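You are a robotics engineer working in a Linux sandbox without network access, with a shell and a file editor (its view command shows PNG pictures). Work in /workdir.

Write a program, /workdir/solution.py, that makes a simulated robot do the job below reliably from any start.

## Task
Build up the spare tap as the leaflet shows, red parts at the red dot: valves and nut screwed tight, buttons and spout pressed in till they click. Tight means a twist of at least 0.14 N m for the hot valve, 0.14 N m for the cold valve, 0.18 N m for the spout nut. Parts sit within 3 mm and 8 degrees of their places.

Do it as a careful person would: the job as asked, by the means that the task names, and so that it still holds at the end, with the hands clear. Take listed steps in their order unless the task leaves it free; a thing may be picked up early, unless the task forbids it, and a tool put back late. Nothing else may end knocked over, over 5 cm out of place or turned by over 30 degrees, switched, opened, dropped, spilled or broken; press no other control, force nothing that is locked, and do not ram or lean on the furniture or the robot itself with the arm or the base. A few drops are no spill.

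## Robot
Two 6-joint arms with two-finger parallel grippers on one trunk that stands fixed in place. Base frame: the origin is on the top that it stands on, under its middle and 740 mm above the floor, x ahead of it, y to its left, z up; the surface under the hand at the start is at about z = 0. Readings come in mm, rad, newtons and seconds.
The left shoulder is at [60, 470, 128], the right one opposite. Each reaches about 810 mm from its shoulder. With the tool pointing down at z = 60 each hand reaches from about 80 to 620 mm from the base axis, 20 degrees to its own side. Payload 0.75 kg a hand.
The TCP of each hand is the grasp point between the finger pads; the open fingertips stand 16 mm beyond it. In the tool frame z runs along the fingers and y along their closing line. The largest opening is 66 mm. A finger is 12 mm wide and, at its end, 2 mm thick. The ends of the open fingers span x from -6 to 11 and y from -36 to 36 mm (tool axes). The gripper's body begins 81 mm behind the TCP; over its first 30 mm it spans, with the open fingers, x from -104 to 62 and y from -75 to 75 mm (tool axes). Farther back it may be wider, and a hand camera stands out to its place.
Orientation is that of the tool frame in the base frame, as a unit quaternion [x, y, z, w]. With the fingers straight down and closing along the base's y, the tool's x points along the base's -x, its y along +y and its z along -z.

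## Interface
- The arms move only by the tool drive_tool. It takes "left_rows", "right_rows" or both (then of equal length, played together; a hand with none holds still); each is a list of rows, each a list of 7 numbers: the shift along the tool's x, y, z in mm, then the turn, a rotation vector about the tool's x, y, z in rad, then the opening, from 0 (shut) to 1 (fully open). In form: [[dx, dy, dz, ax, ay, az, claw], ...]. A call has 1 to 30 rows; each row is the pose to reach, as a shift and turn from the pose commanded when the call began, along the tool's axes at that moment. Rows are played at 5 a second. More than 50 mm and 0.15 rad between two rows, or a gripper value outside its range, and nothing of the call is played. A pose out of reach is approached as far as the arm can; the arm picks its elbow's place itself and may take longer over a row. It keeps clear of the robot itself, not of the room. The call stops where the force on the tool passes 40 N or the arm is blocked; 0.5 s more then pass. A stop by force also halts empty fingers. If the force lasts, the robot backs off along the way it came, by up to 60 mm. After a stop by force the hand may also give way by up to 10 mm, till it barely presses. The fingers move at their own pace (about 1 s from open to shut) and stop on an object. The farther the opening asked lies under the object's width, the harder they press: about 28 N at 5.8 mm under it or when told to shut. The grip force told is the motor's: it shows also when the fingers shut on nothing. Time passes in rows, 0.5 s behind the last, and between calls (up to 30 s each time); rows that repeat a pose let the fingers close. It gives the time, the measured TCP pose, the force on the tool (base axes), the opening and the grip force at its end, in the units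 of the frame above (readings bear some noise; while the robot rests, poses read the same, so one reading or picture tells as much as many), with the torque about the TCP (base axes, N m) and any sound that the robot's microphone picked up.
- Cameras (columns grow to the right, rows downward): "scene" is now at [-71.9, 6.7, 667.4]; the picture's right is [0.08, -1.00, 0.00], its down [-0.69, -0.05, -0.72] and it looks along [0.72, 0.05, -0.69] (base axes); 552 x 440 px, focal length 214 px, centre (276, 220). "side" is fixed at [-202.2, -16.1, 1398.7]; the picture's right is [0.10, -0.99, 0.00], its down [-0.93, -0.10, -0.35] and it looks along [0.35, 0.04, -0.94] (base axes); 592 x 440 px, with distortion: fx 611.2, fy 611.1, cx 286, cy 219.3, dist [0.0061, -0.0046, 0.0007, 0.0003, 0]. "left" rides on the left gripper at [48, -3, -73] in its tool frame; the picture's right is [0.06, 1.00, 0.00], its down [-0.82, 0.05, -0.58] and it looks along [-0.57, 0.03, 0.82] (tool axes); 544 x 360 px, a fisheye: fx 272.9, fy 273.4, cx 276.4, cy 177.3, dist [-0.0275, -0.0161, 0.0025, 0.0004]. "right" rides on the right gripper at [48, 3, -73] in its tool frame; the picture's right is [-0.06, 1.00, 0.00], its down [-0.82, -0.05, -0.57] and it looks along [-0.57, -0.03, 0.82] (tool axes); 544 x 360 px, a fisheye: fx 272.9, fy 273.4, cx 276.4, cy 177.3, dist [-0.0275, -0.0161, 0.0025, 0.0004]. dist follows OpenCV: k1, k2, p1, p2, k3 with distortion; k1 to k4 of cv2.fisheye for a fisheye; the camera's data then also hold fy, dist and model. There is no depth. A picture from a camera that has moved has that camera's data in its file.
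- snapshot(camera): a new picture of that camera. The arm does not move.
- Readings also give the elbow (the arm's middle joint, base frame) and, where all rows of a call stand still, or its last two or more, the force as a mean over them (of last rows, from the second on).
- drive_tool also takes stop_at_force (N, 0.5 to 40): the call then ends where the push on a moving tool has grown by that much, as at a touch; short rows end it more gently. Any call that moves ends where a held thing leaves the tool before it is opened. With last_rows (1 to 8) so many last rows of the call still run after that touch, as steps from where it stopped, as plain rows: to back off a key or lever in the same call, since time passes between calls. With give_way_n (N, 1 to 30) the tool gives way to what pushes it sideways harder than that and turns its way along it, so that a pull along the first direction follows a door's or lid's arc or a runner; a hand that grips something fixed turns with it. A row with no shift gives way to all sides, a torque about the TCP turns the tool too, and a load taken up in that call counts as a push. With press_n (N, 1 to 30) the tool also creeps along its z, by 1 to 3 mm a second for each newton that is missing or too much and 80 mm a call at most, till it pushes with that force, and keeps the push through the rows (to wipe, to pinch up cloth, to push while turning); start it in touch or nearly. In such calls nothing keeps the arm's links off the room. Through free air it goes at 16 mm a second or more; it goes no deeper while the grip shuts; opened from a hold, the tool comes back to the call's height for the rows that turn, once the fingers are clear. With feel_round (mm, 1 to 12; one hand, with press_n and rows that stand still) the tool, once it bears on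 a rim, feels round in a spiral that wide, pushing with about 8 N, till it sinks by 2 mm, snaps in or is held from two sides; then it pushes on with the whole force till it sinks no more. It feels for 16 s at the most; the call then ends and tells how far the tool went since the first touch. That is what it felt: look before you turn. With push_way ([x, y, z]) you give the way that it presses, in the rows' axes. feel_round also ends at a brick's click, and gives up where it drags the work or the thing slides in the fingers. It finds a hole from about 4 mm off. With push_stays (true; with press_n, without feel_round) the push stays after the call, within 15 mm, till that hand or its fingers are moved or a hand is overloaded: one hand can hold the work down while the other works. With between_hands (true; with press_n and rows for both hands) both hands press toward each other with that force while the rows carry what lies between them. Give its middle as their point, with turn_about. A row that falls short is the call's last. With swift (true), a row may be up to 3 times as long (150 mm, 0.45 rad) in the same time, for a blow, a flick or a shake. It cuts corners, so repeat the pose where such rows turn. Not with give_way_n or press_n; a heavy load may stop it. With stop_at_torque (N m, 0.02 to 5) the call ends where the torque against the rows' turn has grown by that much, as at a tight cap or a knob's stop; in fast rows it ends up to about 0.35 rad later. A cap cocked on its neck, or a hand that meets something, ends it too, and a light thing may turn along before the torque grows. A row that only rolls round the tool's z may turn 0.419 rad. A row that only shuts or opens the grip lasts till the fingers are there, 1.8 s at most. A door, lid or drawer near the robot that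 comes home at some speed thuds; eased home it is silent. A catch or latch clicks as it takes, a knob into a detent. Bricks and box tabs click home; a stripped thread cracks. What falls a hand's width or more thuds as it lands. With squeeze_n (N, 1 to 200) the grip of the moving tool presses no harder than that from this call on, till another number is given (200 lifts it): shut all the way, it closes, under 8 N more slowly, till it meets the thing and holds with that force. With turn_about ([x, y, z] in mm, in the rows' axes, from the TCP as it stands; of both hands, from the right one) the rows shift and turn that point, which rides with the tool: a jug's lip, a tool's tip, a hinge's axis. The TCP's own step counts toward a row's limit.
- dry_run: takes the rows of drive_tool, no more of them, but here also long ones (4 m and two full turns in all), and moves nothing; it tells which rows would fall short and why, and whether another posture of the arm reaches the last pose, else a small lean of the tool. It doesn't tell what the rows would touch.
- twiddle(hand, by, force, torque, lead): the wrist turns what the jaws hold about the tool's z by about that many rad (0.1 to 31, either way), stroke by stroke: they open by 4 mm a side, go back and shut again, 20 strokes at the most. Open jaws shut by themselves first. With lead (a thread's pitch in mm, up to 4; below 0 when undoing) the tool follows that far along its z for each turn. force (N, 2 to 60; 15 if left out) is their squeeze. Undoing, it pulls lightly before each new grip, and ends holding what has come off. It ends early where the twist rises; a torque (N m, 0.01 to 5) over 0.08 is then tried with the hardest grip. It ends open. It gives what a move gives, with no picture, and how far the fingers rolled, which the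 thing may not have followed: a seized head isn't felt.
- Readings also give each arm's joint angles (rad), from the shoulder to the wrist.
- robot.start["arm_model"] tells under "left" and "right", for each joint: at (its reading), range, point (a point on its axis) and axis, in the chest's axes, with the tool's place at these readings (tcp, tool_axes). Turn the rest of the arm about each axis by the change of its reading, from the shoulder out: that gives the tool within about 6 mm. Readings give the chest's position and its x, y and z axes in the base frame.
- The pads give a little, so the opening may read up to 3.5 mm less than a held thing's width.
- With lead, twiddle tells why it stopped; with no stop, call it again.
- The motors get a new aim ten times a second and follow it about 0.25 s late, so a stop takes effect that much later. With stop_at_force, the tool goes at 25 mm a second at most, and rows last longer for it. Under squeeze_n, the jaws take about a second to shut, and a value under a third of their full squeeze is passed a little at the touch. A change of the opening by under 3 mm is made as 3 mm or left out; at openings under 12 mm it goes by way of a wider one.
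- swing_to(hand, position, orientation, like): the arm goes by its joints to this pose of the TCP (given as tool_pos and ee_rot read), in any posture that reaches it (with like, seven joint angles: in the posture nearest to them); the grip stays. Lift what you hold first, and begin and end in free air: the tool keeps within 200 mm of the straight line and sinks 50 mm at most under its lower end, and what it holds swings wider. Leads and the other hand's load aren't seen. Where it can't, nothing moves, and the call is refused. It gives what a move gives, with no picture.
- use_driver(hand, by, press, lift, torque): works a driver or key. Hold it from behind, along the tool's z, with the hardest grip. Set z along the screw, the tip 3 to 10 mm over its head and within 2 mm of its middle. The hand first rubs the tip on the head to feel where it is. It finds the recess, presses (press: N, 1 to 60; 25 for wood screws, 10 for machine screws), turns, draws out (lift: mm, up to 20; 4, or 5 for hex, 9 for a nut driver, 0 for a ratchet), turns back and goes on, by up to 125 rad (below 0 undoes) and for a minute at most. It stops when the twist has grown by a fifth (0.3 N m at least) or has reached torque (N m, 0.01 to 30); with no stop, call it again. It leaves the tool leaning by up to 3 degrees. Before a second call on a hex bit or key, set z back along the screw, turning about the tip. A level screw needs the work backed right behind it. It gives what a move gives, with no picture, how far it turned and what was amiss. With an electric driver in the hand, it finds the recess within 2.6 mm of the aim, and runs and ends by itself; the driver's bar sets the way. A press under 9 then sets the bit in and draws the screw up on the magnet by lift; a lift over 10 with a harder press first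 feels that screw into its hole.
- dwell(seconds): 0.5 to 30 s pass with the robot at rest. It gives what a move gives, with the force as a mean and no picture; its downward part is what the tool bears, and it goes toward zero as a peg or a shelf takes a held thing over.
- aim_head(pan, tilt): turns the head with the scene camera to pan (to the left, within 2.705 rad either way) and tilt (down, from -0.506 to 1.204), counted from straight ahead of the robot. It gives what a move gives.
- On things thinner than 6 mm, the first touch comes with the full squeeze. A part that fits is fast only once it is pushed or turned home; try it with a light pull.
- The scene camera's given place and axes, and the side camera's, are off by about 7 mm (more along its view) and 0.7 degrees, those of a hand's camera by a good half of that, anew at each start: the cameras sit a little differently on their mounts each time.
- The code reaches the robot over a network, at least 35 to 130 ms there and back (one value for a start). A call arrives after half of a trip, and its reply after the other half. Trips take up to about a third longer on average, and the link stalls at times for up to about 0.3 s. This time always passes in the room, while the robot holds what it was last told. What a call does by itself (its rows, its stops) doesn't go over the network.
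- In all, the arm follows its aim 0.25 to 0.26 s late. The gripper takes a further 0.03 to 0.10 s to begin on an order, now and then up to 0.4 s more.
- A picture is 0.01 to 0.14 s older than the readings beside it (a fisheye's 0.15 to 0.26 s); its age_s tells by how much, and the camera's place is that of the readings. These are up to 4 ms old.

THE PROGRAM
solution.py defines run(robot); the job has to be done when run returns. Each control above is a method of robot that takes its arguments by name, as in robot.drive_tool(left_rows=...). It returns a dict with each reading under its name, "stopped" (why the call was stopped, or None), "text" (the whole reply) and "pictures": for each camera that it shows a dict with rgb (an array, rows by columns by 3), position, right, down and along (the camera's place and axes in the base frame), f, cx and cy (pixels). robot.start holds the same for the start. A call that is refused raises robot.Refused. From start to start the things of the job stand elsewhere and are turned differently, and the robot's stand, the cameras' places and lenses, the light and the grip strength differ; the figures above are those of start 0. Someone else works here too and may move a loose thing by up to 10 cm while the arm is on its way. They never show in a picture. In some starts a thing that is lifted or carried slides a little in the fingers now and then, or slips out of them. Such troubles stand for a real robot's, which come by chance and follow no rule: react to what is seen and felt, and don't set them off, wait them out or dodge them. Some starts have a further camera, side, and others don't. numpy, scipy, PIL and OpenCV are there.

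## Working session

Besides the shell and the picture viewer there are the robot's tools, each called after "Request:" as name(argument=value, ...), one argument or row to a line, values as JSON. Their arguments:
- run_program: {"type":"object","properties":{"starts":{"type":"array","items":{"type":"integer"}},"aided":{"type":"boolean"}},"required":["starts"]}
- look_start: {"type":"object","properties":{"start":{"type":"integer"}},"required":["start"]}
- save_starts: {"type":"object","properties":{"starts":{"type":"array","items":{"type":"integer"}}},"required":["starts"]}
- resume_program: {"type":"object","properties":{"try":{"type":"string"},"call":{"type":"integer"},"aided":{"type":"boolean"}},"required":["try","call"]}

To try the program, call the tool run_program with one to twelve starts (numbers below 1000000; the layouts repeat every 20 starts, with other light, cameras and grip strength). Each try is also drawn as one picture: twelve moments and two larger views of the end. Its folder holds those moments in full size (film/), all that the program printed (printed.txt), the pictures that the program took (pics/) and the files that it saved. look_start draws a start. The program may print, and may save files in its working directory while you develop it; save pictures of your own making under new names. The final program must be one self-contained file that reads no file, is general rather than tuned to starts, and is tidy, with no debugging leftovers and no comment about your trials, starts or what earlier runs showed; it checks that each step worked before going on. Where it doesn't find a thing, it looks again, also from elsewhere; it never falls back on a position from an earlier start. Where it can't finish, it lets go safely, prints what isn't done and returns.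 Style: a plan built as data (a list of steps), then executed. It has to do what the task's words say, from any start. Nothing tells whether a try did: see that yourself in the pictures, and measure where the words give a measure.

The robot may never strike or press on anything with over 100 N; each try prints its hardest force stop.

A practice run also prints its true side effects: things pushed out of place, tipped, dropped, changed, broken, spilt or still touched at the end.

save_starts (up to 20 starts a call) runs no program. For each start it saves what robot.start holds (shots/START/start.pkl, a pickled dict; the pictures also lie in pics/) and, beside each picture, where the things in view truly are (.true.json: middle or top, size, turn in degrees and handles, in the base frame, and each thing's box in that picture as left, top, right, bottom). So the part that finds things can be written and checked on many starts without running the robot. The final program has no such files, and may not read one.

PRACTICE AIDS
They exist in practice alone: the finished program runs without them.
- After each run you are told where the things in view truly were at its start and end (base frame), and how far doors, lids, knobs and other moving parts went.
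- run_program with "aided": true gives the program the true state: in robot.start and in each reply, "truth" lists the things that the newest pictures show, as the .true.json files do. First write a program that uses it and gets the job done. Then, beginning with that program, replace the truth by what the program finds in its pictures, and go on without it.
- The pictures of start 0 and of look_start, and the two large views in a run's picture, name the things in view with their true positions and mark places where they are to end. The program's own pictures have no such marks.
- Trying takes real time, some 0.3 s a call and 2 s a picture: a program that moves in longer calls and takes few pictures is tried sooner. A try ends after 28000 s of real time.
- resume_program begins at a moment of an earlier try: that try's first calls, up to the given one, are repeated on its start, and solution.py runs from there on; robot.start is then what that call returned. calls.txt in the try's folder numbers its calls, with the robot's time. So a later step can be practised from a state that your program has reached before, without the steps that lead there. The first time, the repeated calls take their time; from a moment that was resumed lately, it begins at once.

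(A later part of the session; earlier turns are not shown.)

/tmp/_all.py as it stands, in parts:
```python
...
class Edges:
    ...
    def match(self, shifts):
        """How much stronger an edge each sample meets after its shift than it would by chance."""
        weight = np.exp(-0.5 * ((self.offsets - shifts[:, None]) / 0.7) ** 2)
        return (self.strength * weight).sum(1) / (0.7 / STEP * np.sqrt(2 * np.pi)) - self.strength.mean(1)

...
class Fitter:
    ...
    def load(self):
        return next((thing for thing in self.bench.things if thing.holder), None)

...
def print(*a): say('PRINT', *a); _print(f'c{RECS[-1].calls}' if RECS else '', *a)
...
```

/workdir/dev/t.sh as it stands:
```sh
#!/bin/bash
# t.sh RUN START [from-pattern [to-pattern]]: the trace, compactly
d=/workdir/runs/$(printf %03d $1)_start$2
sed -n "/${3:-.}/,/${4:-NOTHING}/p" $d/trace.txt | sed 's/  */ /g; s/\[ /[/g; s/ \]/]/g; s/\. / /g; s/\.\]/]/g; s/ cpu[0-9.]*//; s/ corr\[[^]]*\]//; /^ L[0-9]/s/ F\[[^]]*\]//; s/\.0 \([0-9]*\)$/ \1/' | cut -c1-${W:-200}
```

```bash
cd /workdir && cat > dev/fc.py <<'E'
import pickle,glob,sys,re,numpy as np
for d in sorted(sum([glob.glob(f'/workdir/runs/0{r}_*') for r in sys.argv[1:]],[])):
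    try: log=pickle.load(open(d+'/log.pkl','rb'))
    except Exception: continue
    out=[]
    for l in open(d+'/trace.txt'):
        m=re.match(r'\s+travel (\w) c(\d+) to\[(.*?)\].*miss\[(.*?)\]',l)
        if m:
            miss=np.linalg.norm([float(x) for x in m[4].split()]); c=int(m[2]); r=log[c-1][2]
            F=max(np.linalg.norm(r[s+'_ft_force']) for s in ('left','right'))
            if miss>9 or F>10: out.append(f'c{c}{m[1]}:{miss:.0f}mm/{F:.0f}N')
    print(d[-12:],len(out),*out[:5])
E
python3 dev/fc.py 64 66 67; W=190 dev/t.sh 67 63 | sed -n '/STEP 14/,$p' | head -90
```

```text
/064_start40 0
/064_start41 6 c669r:43mm/16N c720r:42mm/19N c730r:42mm/16N c740r:42mm/13N c750r:42mm/14N
/064_start42 1 c770l:10mm/15N
/064_start43 0
/064_start44 1 c830r:13mm/12N
/064_start45 0
/064_start46 0
/064_start47 0
066_start104 0
/066_start12 0
/066_start19 0
/066_start46 0
/066_start48 0
/066_start50 0
/066_start51 2 c64r:10mm/3N c306l:10mm/4N
/066_start54 1 c272l:10mm/3N
/067_start63 0
/067_start68 40 c10r:75mm/24N c12r:26mm/3N c21r:28mm/3N c23r:28mm/3N c25r:27mm/2N
/067_start70 0
/067_start71 1 c282l:11mm/3N
/067_start74 1 c276l:11mm/3N
/067_start90 0
/067_start91 1 c271l:12mm/3N
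/067_start94 1 c298l:12mm/2N
STEP 14 spout pressed in
 choose_hand 39 right lean20 spare20 own0
 travel l c570 to[-69 358.1 217.1] yaw-40 miss[-1.1 1.2 -1.2] elbow2.03
 travel r c571 to[111 -284.5 108.4] yaw90 miss[1.3 0.9 -1.4] elbow1.93
 L174 r c572 m0.24 | spout m0.25/178 at[111.4 -249 0.9] tilt[-0.1 3.9] yaw-89 true[110 -185 93] -179 3
 L175 r c574 m0.22 | spout m0.20/204 at[111.6 -248.4 0.9] tilt[-0.2 3.8] yaw-89 true[110 -185 93] -179 3
 trim None c575 miss[-0.1 -0.5 -0.6]
 jaws 0 -> 16.0 grip 28.8
 L176 r c578 m0.23 | spout m0.22/192 at[111.8 -248.6 1] tilt[-0.4 3.6] yaw-88 true[110 -185 93] -179 3
 L177 r c580 m0.32 | spout m0.23/219 at[111.6 -249.4 49.4] tilt[-0.6 3.5] yaw-88 hand[35.4 -0.5 99.2] true[110 -186 141] -179 3
 travel r c581 to[9.2 0.3 190.8] yaw119 miss[2.3 -0.1 -1.8] elbow1.10
 L178 r c582 m0.20 | spout m0.15/218 at[7.5 0.3 87.7] tilt[0.1 -0.5] yaw-61 hand[34.7 -0.6 99.3] true[-20 50 182] -151 1
 L179 r c584 m0.20 | spout m0.21/223 at[10.7 -2.2 71.1] tilt[-0.4 1.8] yaw-60 hand[46.8 -0.9 97] true[-18 52 173] -151 6
 peck c585 step[-1.1 1.7 -5.6] -> [9.3 -1.3 67.5] F[2.2 2.8 2.2]
 peck c586 step[0.3 0.6 -11.5] -> [9.5 2.6 67.5] F[0.4 0.4 8.7]
 peck c587 step[0.1 -2 0.7] -> [9.2 0.9 67.3] F[1.4 1.4 7.6]
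 L180 r c588 m0.19 | spout m0.15/216 at[8 -1.5 68] tilt[0.6 0.2] yaw-60 hand[47.8 1.3 95.8] true[-17 51 169] -153 5
 peck c589 step[-0.6 3.9 0.4] -> [12.9 -6.8 68.2] F[0.3 0.5 1.5]
 peck c590 step[-2 3.7 -1.1] -> [9.8 -1.7 68.4] F[0.5 0.3 4.9]
 peck c591 step[-0.4 0.6 -0.3] -> [9.1 -0.7 68.3] F[0.7 1.9 5.9]
 L181 r c592 m0.21 | spout m0.20/209 at[11 -2.5 68.9] tilt[-2.7 4.8] yaw-61 hand[55.6 1 91.3] true[-19 58 167] -154 2
 peck c593 step[-1 1.1 -0] -> [10.1 -2.2 68.8] F[0.6 0.8 2.6]
 peck c594 step[-0.4 0.9 -0.8] -> [8.9 -0 68.8] F[0.4 0.6 6.4]
 peck c595 step[0.5 -0.4 0.1] -> [8.2 0.1 68.5] F[1 0.4 6.4]
 L182 r c596 m0.20 | spout m0.15/207 at[9.4 -0.8 69.3] tilt[-3.1 5.2] yaw-61 hand[56.6 0.7 90.2] true[-19 62 163] -156 1
 peck c597 step[-4.9 7.9 0.1] -> [13.2 -6.4 71] F[0.5 0.6 7]
 peck c598 step[-2.2 3.5 0.2] -> [11.9 -3.2 70.7] F[0.3 1.8 6.2]
 peck c599 step[-1.4 1.6 0.1] -> [10.4 -2.6 70.6] F[-0.1 0.2 5]
 L183 r c600 m0.19 | spout m0.18/181 at[9.4 -2.8 71.6] tilt[-7.7 13.7] yaw-60 hand[69 0.7 80.6] true[-24 74 158] -159 6
 peck c601 step[0.1 1.3 -0.2] -> [9.3 -0.5 71.3] F[0.1 0.8 5.1]
 peck c602 step[0.5 -0.1 -0.2] -> [8.7 -0.9 71.3] F[-0.4 0.1 4.8]
 peck c603 step[0.9 0.1 -0.3] -> [9.2 -0.5 71.3] F[0.1 0.8 5.1]
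 L184 r c604 m0.20 | spout m0.14/182 at[9.2 -1.5 71.9] tilt[-7.5 14.1] yaw-60 hand[69.3 1.2 79.8] true[-23 76 156] -160 8
PRINT spout pressed in: the spout doesn't go in
checkpoint 14_2 after call 604
 jaws 0.0 -> 16.0 grip 28.9
 travel r c609 to[12 -3 191.2] yaw135 miss[-1.2 0.1 -1.1] elbow1.22
 L185 r c610 m0.18 | spout m0.22/183 at[11 0.2 87.5] tilt[0.1 -0.5] yaw-46 hand[68.4 1.6 79.9] true[-21 47 190] -146 7
 L186 r c612 m0.18 | spout m0.23/184 at[9 -0.7 80.9] tilt[0.3 -0.6] yaw-46 hand[67.7 1.6 80.2] true[-23 46 183] -145 7
 peck c613 step[0.6 0.4 -15.4] -> [10.2 -0.9 68.9] F[0.3 -0.5 2.9]
 peck c614 step[-0.6 0.6 -0.8] -> [9.6 0.7 69] F[1.6 -0.1 7]
 L187 r c615 m0.18 | spout m0.22/187 at[9.6 1 69.2] tilt[0.2 -0.7] yaw-46 hand[67.2 1.6 80.4] true[-24 48 170] -145 6
 peck c616 step[-0.1 -0.9 0.2] -> [8.9 0.6 69.2] F[0 -0.9 5.6]
 peck c617 step[0.3 -0.8 -0.1] -> [9.3 -0.8 68.7] F[2.2 0.6 7.3]
 peck c618 step[0.5 0.7 0.3] -> [10 -0.6 68.9] F[0.7 -0.5 5.9]
 L188 r c619 m0.19 | spout m0.20/187 at[9.8 -0.5 69.3] tilt[0.2 -0.2] yaw-46 hand[67 1.6 80.3] true[-24 48 168] -145 4
 peck c620 step[0.5 0.5 -0] -> [10.2 0.5 69.5] F[1.2 -0.8 5.4]
 peck c621 step[-1.4 -0.7 -0.1] -> [8.6 0.5 69.5] F[1.7 0.2 8.2]
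 peck c622 step[0.2 -0.7 0.5] -> [7.9 0.6 69.5] F[1.5 -0.1 9.1]
 L189 r c623 m0.18 | spout m0.20/185 at[8.3 -0.2 69.7] tilt[0.4 0] yaw-45 hand[67.3 1.6 79.7] true[-25 49 166] -146 2
 peck c624 step[2.1 0.3 0.8] -> [10.3 -1.1 69.7] F[1.2 0.1 6.1]
 peck c625 step[-1.5 -0.4 0] -> [9.4 -2.1 69.3] F[2.1 -0.8 7.6]
 peck c626 step[-0.1 1.4 0.4] -> [10.5 -0.6 69.7] F[1.6 0.5 4.6]
 L190 r c627 m0.20 | spout m0.20/186 at[10.8 -1.1 69.9] tilt[-0.4 0.2] yaw-45 hand[67.5 1.6 79.2] true[-24 49 165] -146 1
 peck c628 step[-1 0.4 -0.4] -> [9.3 -0.5 69.8] F[1.9 0 5.8]
 peck c629 step[1.4 0.6 -0.1] -> [10 0.2 69.8] F[-0.2 -0.2 2.4]
 peck c630 step[-1.6 -1.3 -0.9] -> [7.1 -0.4 69.5] F[1.4 -0.1 9.1]
 L191 r c631 m0.18 | spout m0.21/187 at[7.5 -1 69.8] tilt[0.4 0.3] yaw-45 hand[67.9 1.8 78.6] true[-25 49 165] -146 1
PRINT spout pressed in: the spout doesn't go in
checkpoint 14_3 after call 631
 jaws 0 -> 16.0 grip 29.1
 travel r c636 to[10.6 -1.3 189.4] yaw137 miss[-0 -1.1 2] elbow1.19
 L192 r c637 m0.19 | spout m0.20/187 at[9.7 0.6 83.7] tilt[-0.1 0.2] yaw-45 hand[68.1 1.8 78.3] true[-24 51 178] -146 0
 L193 r c639 m0.18 | spout m0.19/187 at[10 -0.4 77] tilt[-0.3 0.2] yaw-45 hand[68.2 1.8 78.1] true[-24 50 172] -146 0
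 peck c640 step[-0.4 0.1 -11.5] -> [9.5 0 70.2] F[1.7 1.5 2.9]
 peck c641 step[0.3 -0.7 -0.8] -> [9.5 0 70] F[1.7 1.5 5.6]
 L194 r c642 m0.19 | spout m0.20/187 at[9.6 -0.3 70.1] tilt[0.3 -0.5] yaw-45 hand[68.3 1.8 78] true[-24 49 165] -146 1
 peck c643 step[0.2 -0.5 -0.1] -> [11 -2.5 68.6] F[2 0.3 4.7]
 peck c644 step[-0.7 0.9 -0.3] -> [10.2 -1.3 69.2] F[2 -0.1 4.7]
 peck c645 step[-1.2 0.4 -0.3] -> [8.4 0.2 70.1] F[1.8 0.8 8.3]
 L195 r c646 m0.18 | spout m0.19/188 at[8.9 -0.1 70.3] tilt[-0 -0.3] yaw-46 hand[68.6 1.5 77.6] true[-24 50 164] -147 1
 peck c647 step[1.5 0.4 0.6] -> [11 -0.4 71.3] F[0.7 0.5 0]
 peck c648 step[-0.6 0.8 -1.5] -> [11 -0.1 69.6] F[1.2 -0.3 4.8]
 peck c649 step[-0.7 0.6 -0.3] -> [8.9 1.6 70.1] F[1.5 -0.9 6.7]
 L196 r c650 m0.17 | spout m0.19/187 at[9.2 1.5 70.2] tilt[-0.2 0.1] yaw-45 hand[68.8 1.4 77.4] true[-25 52 163] -146 1
 peck c651 step[-0.4 -2.1 0.2] -> [9.6 -1.3 63.9] F[0.7 2 -1.1]
 peck c652 step[-0.2 0.2 -7.9] -> [10.1 -1.5 59] F[0 0.7 1.1]
 peck c653 step[-0.7 0.2 -1.2] -> [9.8 -1.7 57.7] F[0.3 -0.6 0.5]
 L197 r c654 m0.19 | spout m0.19/186 at[10.3 -1.2 57.6] tilt[-0.7 0.3] yaw-46 hand[69 0.9 77.1] true[-25 49 149] -146 3
 peck c655 step[-1 0.1 -11.6] -> [10.1 -1.9 45.8] F[0.1 0.8 -0.2]
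 peck c656 step[-0.5 0.8 -7.3] -> [10.6 -1.3 43] F[-0.4 -1.3 4.3]
 L198 r c657 m0.21 | spout m0.21/184 at[10.5 -1.4 43] tilt[-1 0.2] yaw-46 hand[69.2 1 77] true[-25 49 135] -147 3
 peck c658 step[-0.8 0.2 -0.4] -> [9.7 -1 42.1] F[1.4 -2.2 5.6]
 L199 r c659 m0.21 | spout m0.21/183 at[10 -1.2 42.1] tilt[-1 0.2] yaw-47 hand[69.5 0.8 76.7] true[-25 49 134] -147 3
 peck c660 step[-0.4 0.1 -0.1] -> [9.6 -1.2 42.3] F[0.6 -2 5.1]
 L200 r c661 m0.21 | spout m0.21/181 at[10 -1.5 42.3] tilt[-1.1 0.4] yaw-47 hand[69.8 0.8 76.3] true[-25 50 134] -147 4
 peck c662 step[-0.4 0.4 -0.2] -> [10.1 -1.3 42.1] F[2.5 -2.5 5.4]
 L201 r c663 m0.21 | spout m0.21/180 at[10.1 -1.8 42.1] tilt[-1.2 0.7] yaw-47 hand[70 1.1 76.1] true[-25 50 133] -147 4
 peck c664 step[-0.4 0.5 -0.1] -> [10.1 -1.5 42.7] F[0.5 -2.4 6.7]
 L202 r c665 m0.20 | spout m0.21/181 at[10.2 -1.7 42.6] tilt[-1.1 0.8] yaw-48 hand[70.2 1.3 75.9] true[-25 50 134] -147 4
```

```bash
cd /workdir/dev && export OMP_NUM_THREADS=1 OPENBLAS_NUM_THREADS=1 && cat vm.py && python3 vm.py 67_63:178 67_63:179 67_63:180 67_63:183 67_63:185 67_63:190
```

```text
"""view looks from several runs: vm.py 64_41:173 64_42:178 ... [-n] [-s S] [-c C]"""
import argparse
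from lib import *
p=argparse.ArgumentParser(); p.add_argument('items',nargs='*'); p.add_argument('-c',type=int,default=2); p.add_argument('-s',type=float,default=1.4)
p.add_argument('--crop',nargs=4,type=int); p.add_argument('-n',action='store_true'); p.add_argument('-b',action='store_true'); A=p.parse_args()
ims=[]
for it in A.items:
    r,idx=it.split(':'); d='/workdir/runs/%03d_start%s'%(int(r.split('_')[0]),r.split('_')[1])
    for s in idx.split(','):
      for i in range(int(s.split('-')[0]),int(s.split('-')[-1])+1):
        b,a,c=loadlook(f'{d}/L{i:03d}.pkl','before' if A.b else 'after'); c.name=r+' '+c.name
        ims.append(draw(c,[],S=A.s,crop=A.crop) if A.n else overlay(b,a,c,S=A.s,crop=A.crop))
sheet(ims,A.c)
```

View /workdir/v/a.png

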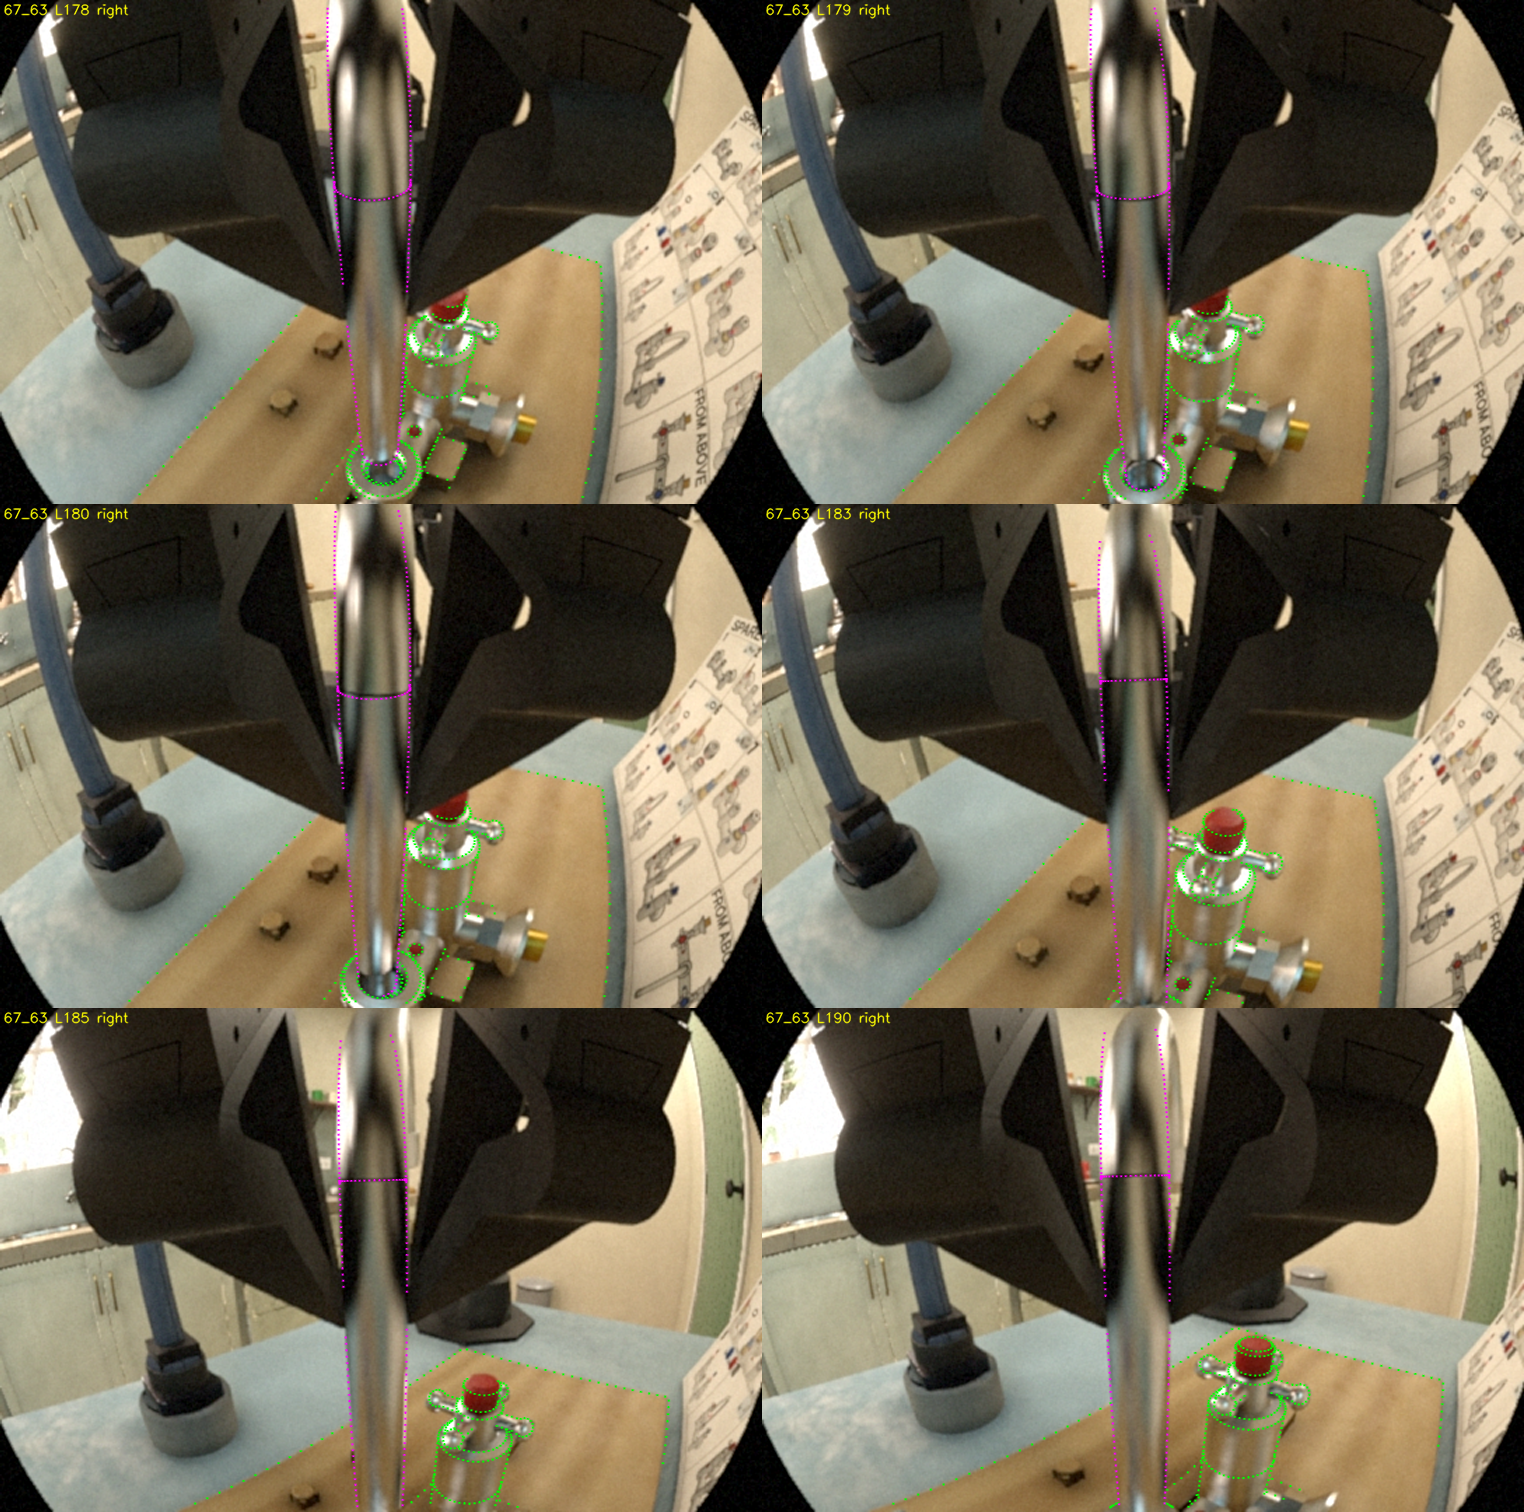

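```bash
cd /workdir && cat src/b_picture.py src/e_bench.py
```

```text
# ---------------------------------------------------------------------------
# Pictures, and the fitting of edges to them
# ---------------------------------------------------------------------------

COLOUR_AXES = np.array([[1 / 3, 1 / 3, 1 / 3], [1.0, -1.0, 0.0], [0.35, 0.35, -0.7]], np.float32)
PINHOLE = [1 / 3, 2 / 15, 17 / 315, 62 / 2835]  # the fisheye terms of a lens that bends nothing
STEP = 0.5  # px between the samples across an edge
SCATTER = np.random.default_rng(0).standard_normal((120000, 6))
Find = namedtuple("Find", "place match samples doubt")


class Picture:
    """A camera's picture. eye is the camera's pose, at first as the robot tells it; fingers is what rides along in
    front of it, as pairs of solids and their place in its frame; change is how new each pixel is, from 0 to 1."""

    def __init__(self, shot):
        self.rgb = np.ascontiguousarray(shot["rgb"], np.uint8)
        self.focal = np.array([shot["f"], shot.get("fy", shot["f"])])
        self.centre = np.array([shot["cx"], shot["cy"]])
        self.bending = [*shot.get("dist", PINHOLE)[::-1], 1]
        axes = np.array([shot["right"], shot["down"], shot["along"]], float).T
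        self.eye = pose(shot["position"], Rotation.from_matrix(axes).as_matrix())
        self.smooth = cv2.GaussianBlur(self.rgb.astype(np.float32), (0, 0), 0.6)
        self.tone = self.toned(self.smooth)
        self.fingers, self.change, self.maps = [], np.ones(self.rgb.shape[:2], np.float32), {}

    def toned(self, image):
        """Brightness and two hues, on a scale that a shadow only shifts."""
        return np.log(np.float32(image) + 0.2 * np.median(self.smooth) + 5) @ COLOUR_AXES.T

    def pixels(self, points):
        seen = (points - self.eye[:3, 3]) @ self.eye[:3, :3]
        off = np.hypot(seen[..., :1], seen[..., 1:2]) + 1e-9
        angle = np.arctan2(off, seen[..., 2:])
        bent = angle * np.polyval(self.bending, np.minimum(angle, 1.3) ** 2)
        return seen[..., :2] * (bent / off) * self.focal + self.centre

    def rays(self, pixels):
        flat = (np.asarray(pixels, float) - self.centre) / self.focal
        angle = off = np.linalg.norm(flat, axis=-1, keepdims=True) + 1e-9
        for _ in range(8):
            angle = off / np.polyval(self.bending, np.minimum(angle, 1.3) ** 2)
        return np.concatenate([flat * np.sin(angle) / off, np.cos(angle)], -1) @ self.eye[:3, :3].T

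    def inside(self, pixels, margin=3):
        u, v = pixels[..., 0], pixels[..., 1]
        height, width = self.rgb.shape[:2]
        return ((u >= margin) & (u < width - 1 - margin) & (v >= margin) & (v < height - 1 - margin)
                & (np.hypot(u - self.centre[0], v - self.centre[1]) < 0.93 * self.focal[0]))

    def edge_maps(self, blur):
        """For each of eight directions across an edge, how strong such an edge is near each pixel."""
        if blur not in self.maps:
            gx, gy = (cv2.Sobel(self.tone, cv2.CV_32F, *d, scale=1 / 8) for d in ((1, 0), (0, 1)))
            slope = [np.linalg.norm(float(np.cos(a)) * gx + float(np.sin(a)) * gy, axis=-1)
                     for a in np.arange(8) * np.pi / 8]
            maps, weight = [], 0.3 + 0.7 * cv2.dilate(self.change, np.ones((5, 5)))
            for k in range(8):
                own = np.maximum(slope[k] - 1.3 * slope[k - 4] - 0.006, 0)
                near = cv2.GaussianBlur(weight * own / (own + 0.04), (0, 0), blur)
                maps.append(near - cv2.GaussianBlur(near, (0, 0), 4 * blur))
            self.maps[blur] = np.array(maps) * (1 + blur)
        return self.maps[blur]

    def sample(self, pixels, image=None):
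        pixels = np.asarray(pixels, np.float32)
        return cv2.remap(self.tone if image is None else image, pixels[..., 0], pixels[..., 1],
                         cv2.INTER_LINEAR, borderMode=cv2.BORDER_REPLICATE)

    def nearest(self, pixels):
        """The rows and the columns that are nearest to these pixels."""
        u, v = np.moveaxis(np.clip(np.round(pixels).astype(int), 0, np.array(self.rgb.shape[1::-1]) - 1), -1, 0)
        return v, u

    def compare(self, earlier):
        """Marks as new what neither an earlier picture from about the same place shows, nor is plain background."""
        eye, rays = self.eye[:3, 3], self.rays(np.indices(self.rgb.shape[1::-1]).T)
        old = earlier.sample(earlier.pixels(eye + rays * (20 - eye[2]) / np.minimum(rays[..., 2:], -0.1)))
        old += np.median(self.tone - old, axis=(0, 1))
        new = np.linalg.norm(self.tone - np.clip(self.tone, cv2.erode(old, None), cv2.dilate(old, None)), axis=-1)
        odd = np.linalg.norm(self.tone - self.toned(cv2.medianBlur(self.rgb, 71)), axis=-1)
        self.change = np.clip(np.minimum(new, cv2.dilate(odd, np.ones((5, 5)))) / 0.2 - 0.3, 0, 1)
        self.maps = {}


def in_sight(picture, points, scenery):
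    """Which points are in the picture and not hidden by the fingers or the scenery's pairs of solids and place."""
    seen = picture.inside(picture.pixels(points))
    for solids, place in [*[(solids, picture.eye @ place) for solids, place in picture.fingers], *scenery]:
        seen[seen] = ~hidden_by(solids, place, picture.eye[:3, 3], points[seen])
    return seen


def visible_edges(picture, solids, place, scenery, spacing=0.012):
    rows = edges_of(solids, place, picture.eye[:3, 3], spacing)
    return rows[in_sight(picture, rows[:, 0] + 0.25 * rows[:, 2], [(solids, place), *scenery])]


def showings(pictures, solids, place, scenery=(), spacing=0.012):
    """Pairs of a picture that shows the solids, and the samples of their edges in it."""
    shown = [(picture, visible_edges(picture, solids, place, scenery, spacing)) for picture in pictures]
    return [(picture, rows) for picture, rows in shown if len(rows) >= 8]


def pixel_rates(picture, points, about):
    """How far each point goes in the picture for each of the six parts of a small motion about a place."""
    ways = [np.broadcast_to(axis, points.shape) for axis in (X, Y, Z)]
    ways += [np.cross(axis, points - about) for axis in (X, Y, Z)]
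    return (picture.pixels(points + 1e-4 * np.array(ways)) - picture.pixels(points)).transpose(1, 2, 0) / 1e-4


class Edges:
    """Edge samples in pictures: how strong an edge there is at each offset across them."""

    def __init__(self, shown, reach, image=None):
        self.offsets = np.arange(-reach, reach + STEP / 2, STEP)
        self.points = np.concatenate([rows[:, 0] for _, rows in shown])
        tones, ways = [], []
        for picture, rows in shown:
            at = picture.pixels(rows[:, 0])
            lengthwise = unit(picture.pixels(rows[:, 0] + 0.05 * rows[:, 1]) - at)
            across = lengthwise[:, ::-1] * [1, -1]
            spots = at[:, None] + np.r_[-reach - STEP, self.offsets, reach + STEP][:, None] * across[:, None]
            tones.append(sum(picture.sample(spots + k * lengthwise[:, None], image) for k in (-1.2, 0, 1.2)) / 3)
            ways.append((pixel_rates(picture, rows[:, 0], Z)[..., :3] * across[..., None]).sum(1))
        tone, self.ways = np.concatenate(tones), np.concatenate(ways)
        slope = np.linalg.norm(tone[:, 2:] - tone[:, :-2], axis=-1) / (2 * STEP)
        strength = slope / (slope + 0.06)
        peak = np.maximum(strength - gaussian_filter1d(strength, 2.5 / STEP, axis=1, mode="nearest"), 0)
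        self.strength = peak / (peak + 0.12)

    def rates(self, about):
        """How far each sample goes across its edge for each of the six parts of a small motion about a place."""
        return np.hstack([self.ways, np.cross(self.points - about, self.ways)])

    def match(self, shifts):
        """How much stronger an edge each sample meets after its shift than it would by chance."""
        weight = np.exp(-0.5 * ((self.offsets - shifts[:, None]) / 0.7) ** 2)
        return (self.strength * weight).sum(1) / (0.7 / STEP * np.sqrt(2 * np.pi)) - self.strength.mean(1)

    def pull(self, shifts, width):
        """Where the edges near these shifts lie, and how much each of them counts."""
        weight = self.strength ** 2 * np.exp(-0.5 * ((self.offsets - shifts[:, None]) / width) ** 2)
        mass = weight.sum(1)
        return (weight @ self.offsets + 1e-9 * shifts) / (mass + 1e-9), mass / (mass + 0.25)


def settle(edges, rates, prior, expected, widths):
    """The small motion that lays the samples on the picture's edges, and its information matrix.

    prior is the information matrix of the expected motion; widths is the narrowing reach of the pull.
    """
    step = np.zeros(len(prior))
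    for width in widths:
        for _ in range(4):
            aims, weight = edges.pull(rates @ step, width)
            weighted = rates.T * weight / (2.0 * width) ** 2
            known = weighted @ rates + prior
            step = np.linalg.solve(known, weighted @ aims + prior @ expected)
    return step, known


def sweep(shown, about, steps, blur):
    """How well the edge samples lie on their pictures' edges after each of many motions."""
    scores, count = np.zeros(len(steps)), sum(len(rows) for _, rows in shown)
    turns = Rotation.from_rotvec(steps[:, 3:]).as_matrix().transpose(0, 2, 1)
    for picture, rows in shown:
        points, tangents, _ = rows[::1 + count // 200].transpose(1, 0, 2)
        way = picture.pixels(points + 0.05 * tangents) - picture.pixels(points)
        kind = np.round(np.arctan2(-way[:, 0], way[:, 1]) / np.pi * 8).astype(int) % 8
        for some in np.array_split(np.arange(len(steps)), 1 + len(steps) * len(points) // 100000):
            pixels = picture.pixels((points - about) @ turns[some] + about + steps[some, None, :3])
            met = picture.edge_maps(blur)[(kind, *picture.nearest(pixels))] * picture.inside(pixels)
            scores[some] += met.mean(1) * len(rows) / count
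    return scores


def search(shown, about, doubt):
    """The motion, out of those with the covariance doubt, that lays the samples best on the edges."""
    root = np.linalg.cholesky(doubt)
    rates = np.concatenate([pixel_rates(picture, rows[:, 0], about) for picture, rows in shown])
    blurred = np.sqrt(((rates @ root) ** 2).sum((1, 2)).mean())
    best, reach = np.zeros((1, 6)), 1.3
    while blurred * reach > 1.5:
        blur = 3 if blurred * reach > 12 else 2 if blurred * reach > 5 else 1
        count = int(np.clip(25 * (blurred * reach) ** 2, 800, len(SCATTER)))
        tried = np.resize(best, (count, 6)) + reach * SCATTER[:count]
        scores = sweep(shown, about, tried @ root.T, blur) * np.exp(-0.008 * (tried ** 2).sum(1))
        best, reach = tried[np.argsort(-scores)[:count // 150]], 0.35 * reach
    return root @ best[0]


def locate(pictures, solids, place, doubt, scenery=()):
    """The place near a given one where the pictures show the solids, and how well and with how many samples."""
    start, shown = place, showings(pictures, solids, place, scenery)
    if shown:
        place = stepped(place, search(shown, place[:3, 3], doubt))
        shown = showings(pictures, solids, place, scenery)
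    if not shown:
        return Find(start, 0.0, 0, doubt)
    edges = Edges(shown, 7)
    rates = edges.rates(place[:3, 3])
    step, known = settle(edges, rates, np.linalg.inv(doubt), step_to(place, start), (2, 1.3, 0.9))
    return Find(stepped(place, step), edges.match(rates @ step).mean(), len(rates), np.linalg.inv(known))


# ---------------------------------------------------------------------------
# The bench: where the things are, kept up to date from the hands' pictures
# ---------------------------------------------------------------------------

# How far a thing may move between two pictures.
STANDING = spread([0.25, 0.25, 0.05], [0.05, 0.05, 0.1])
FIXTURES = {"board": 0 * STANDING, "body": spread([0.15, 0.15, 0], [0, 0, 0.03])}
IN_HAND = spread([0.03, 0.1, 0.4], [0.4, 0.4, 0.3])
PADS = np.array([2.4, 0, 12])
SWELLING = 0.02
FAIR_MATCH = 0.12
FAINT_MATCH = 0.07


class Thing:
    """A thing's place and doubt are in the board's frame or, while an arm holds it, in that tool's frame.
    Its home is where it was last picked up; it is placed once the hand has brought it all the way into its port."""

    def __init__(self, kind, place=None, doubt=None, colour=None):
        self.kind, self.colour, self.solids, self.skin = kind, colour, SHAPES[kind], SKINS[kind]
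        self.middle = self.skin.mean(0)
        self.place, self.doubt = place, doubt
        self.holder = self.stand = self.home = None
        self.placed = self.lost = False
        self.match = 0.0

    def where(self):
        return self.place if self.holder is None else self.holder.tool() @ self.place

    def hand_to(self, holder):
        place, self.holder = self.where(), holder
        self.place = place if holder is None else inverse(holder.tool()) @ place
        self.doubt = self.loosened(spread([0.35, 0.3, 0.6], [1, 2, 1]), 0)

    def loosened(self, play, kept=1):
        """Its doubt with some play added: about its foot where it stands, and about the pads where it is held."""
        return kept * self.doubt + (about_point(play, PADS - self.place[:3, 3]) if self.holder else play)


class Sighting:
    """A fit of a hand's camera, and of all things in its view, to one picture."""

    def __init__(self, things, arm, picture, camera_doubt):
        self.arm, self.picture = arm, picture
        picture.fingers = [(finger_shape(arm.width), inverse(arm.mount))]
        self.expected = picture.eye = arm.tool() @ arm.mount
        self.places = {thing: thing.place for thing in things}
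        self.doubts = {thing: thing.loosened(IN_HAND if thing.holder else FIXTURES.get(thing.kind, STANDING))
                       for thing in things}
        self.matches, self.samples, self.match, self.camera_doubt = {}, {}, 0.0, camera_doubt
        firm = [thing for thing in things if not thing.holder and np.trace(thing.doubt[:3, :3]) < 5]
        self.search_camera(firm)
        self.search_things([thing for thing in things if thing not in firm])
        self.refine(things, camera_doubt)

    def frame(self, thing):
        if thing.holder is self.arm:
            return self.picture.eye @ inverse(self.arm.mount)
        return thing.holder.tool() if thing.holder else np.eye(4)

    def where(self, thing):
        return self.frame(thing) @ self.places[thing]

    def scenery(self, but=None):
        return [(thing.solids, self.where(thing)) for thing in self.places if thing is not but]

    def outlines(self, things):
        found = {thing: visible_edges(self.picture, thing.solids, self.where(thing), self.scenery(thing)) for thing in things}
        return {thing: rows for thing, rows in found.items() if len(rows) >= 8}

    def search_camera(self, things):
        rows = np.concatenate([np.zeros((0, 3, 3)), *self.outlines(things).values()])
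        if len(rows) >= 30:
            eye = self.expected[:3, 3]
            self.picture.eye = inverse(nudge(search([(self.picture, rows)], eye, self.camera_doubt), eye)) @ self.expected

    def search_things(self, things):
        for thing, rows in self.outlines(things).items():
            axes = turning(self.frame(thing))
            step = search([(self.picture, rows)], self.where(thing)[:3, 3], axes @ self.doubts[thing] @ axes.T)
            self.places[thing] = stepped(self.places[thing], axes.T @ step)

    def refine(self, things, camera_doubt):
        """Fits the poses, and for each part also how much bigger it looks than its shape."""
        picture = self.picture
        for widths in ((3, 2, 1.3), (1.3, 0.9)):
            outlines = self.outlines(things)
            if not outlines:
                return
            edges, eye = Edges([(picture, np.concatenate(list(outlines.values())))], 7), picture.eye[:3, 3]
            owner = np.repeat(np.arange(len(outlines)), [len(rows) for rows in outlines.values()])
            standing = np.array([thing.holder is not self.arm for thing in outlines])[owner]
            rates = [-edges.rates(eye) * standing[:, None]]
            doubts, back = [camera_doubt], [step_to(picture.eye, self.expected)]
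            for i, thing in enumerate(outlines):
                own = edges.rates(self.where(thing)[:3, 3]) * (owner == i)[:, None]
                rates += [own @ turning(self.frame(thing)), own[:, :3] @ (edges.points[owner == i] - eye).mean(0)[:, None]]
                doubts += [self.doubts[thing], 1e-10 if thing.kind in FIXTURES else SWELLING ** 2]
                back += [step_to(self.places[thing], thing.place), [0]]
            rates = np.hstack(rates)
            step, known = settle(edges, rates, np.linalg.inv(block_diag(*doubts)), np.concatenate(back), widths)
            picture.eye = stepped(picture.eye, step[:6])
            for thing, own in zip(outlines, step[6:].reshape(-1, 7)):
                self.places[thing] = stepped(self.places[thing], own[:6])
        matches, remaining = edges.match(rates @ step), np.linalg.inv(known)
        self.camera_doubt = remaining[:6, :6]
        self.match = matches[standing].sum() / (standing.sum() + 10)
        for i, thing in enumerate(outlines):
            self.doubts[thing] = remaining[7 * i + 6:7 * i + 12, 7 * i + 6:7 * i + 12]
            self.matches[thing], self.samples[thing] = matches[owner == i].mean(), (owner == i).sum()


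def find_board(robot):
    """The board's rough pose in the base frame, from the head's camera."""
    shot = robot.start["pictures"]["scene"]
    for pan, tilt in ((0, 0.95), (0.3, 0.85), (-0.3, 0.85), (0, 0.7), (0, 0.8)):
        finds = [locate([Picture(shot)], SHAPES["board"][:1], pose([320, y, 24]), spread([60, 70, 5], [0.5, 0.5, 8]))
                 for y in (0, -60, 60)]
        best = max(finds, key=lambda find: find.match)
        if best.match > 0.24:
            return best.place
        robot.aim_head(pan=pan, tilt=tilt)
        shot = robot.snapshot(camera="scene")["pictures"]["scene"]
    raise Setback("the board isn't in sight")


class Bench:
    def __init__(self, robot):
        self.robot = robot
        self.calibration = Calibration(inverse(find_board(robot)), spread([8, 8, 6], [0.6, 0.6, 1]))
        self.arms = {side: Arm(robot, side, self.calibration) for side in ("left", "right")}
        self.board = Thing("board", np.eye(4), spread(0.01, 0.001))
        self.body = Thing("body", pose([10, 0, 0]), spread([0.5, 0.5, 0.01], [0.005, 0.005, 0.3]))
        self.things = [self.board, self.body]

    def snapshot(self, arm):
        picture = Picture(self.robot.snapshot(camera=arm.side)["pictures"][arm.side])
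        picture.eye = arm.tool() @ arm.mount
        return picture

    def look(self, arm, picture=None):
        """Takes a picture and learns from it where the hand is, and the things that match it."""
        picture = picture or self.snapshot(arm)
        rates = self.calibration.camera_rates(arm)
        for slide in (0, 4, 12):
            doubt = self.calibration.doubt + block_diag(spread([slide, slide, 0], [0, 0, slide / 5]), np.zeros((30, 30)))
            sighting = Sighting(self.things, arm, picture, rates @ doubt @ rates.T)
            if sighting.match > FAIR_MATCH + 0.03 * (slide > 0):
                self.calibration.doubt = doubt
                self.calibration.learn(rates, step_to(sighting.expected, picture.eye), sighting.camera_doubt)
                break
        else:
            sighting = Sighting(self.things, arm, picture, rates @ self.calibration.doubt @ rates.T)
        for thing in self.things:
            thing.match = sighting.matches.get(thing, 0.0) * (thing.holder is arm or sighting.match > FAIR_MATCH)
            if thing.match > FAINT_MATCH:
                thing.place, thing.doubt = sighting.places[thing], sighting.doubts[thing]
        return sighting
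```

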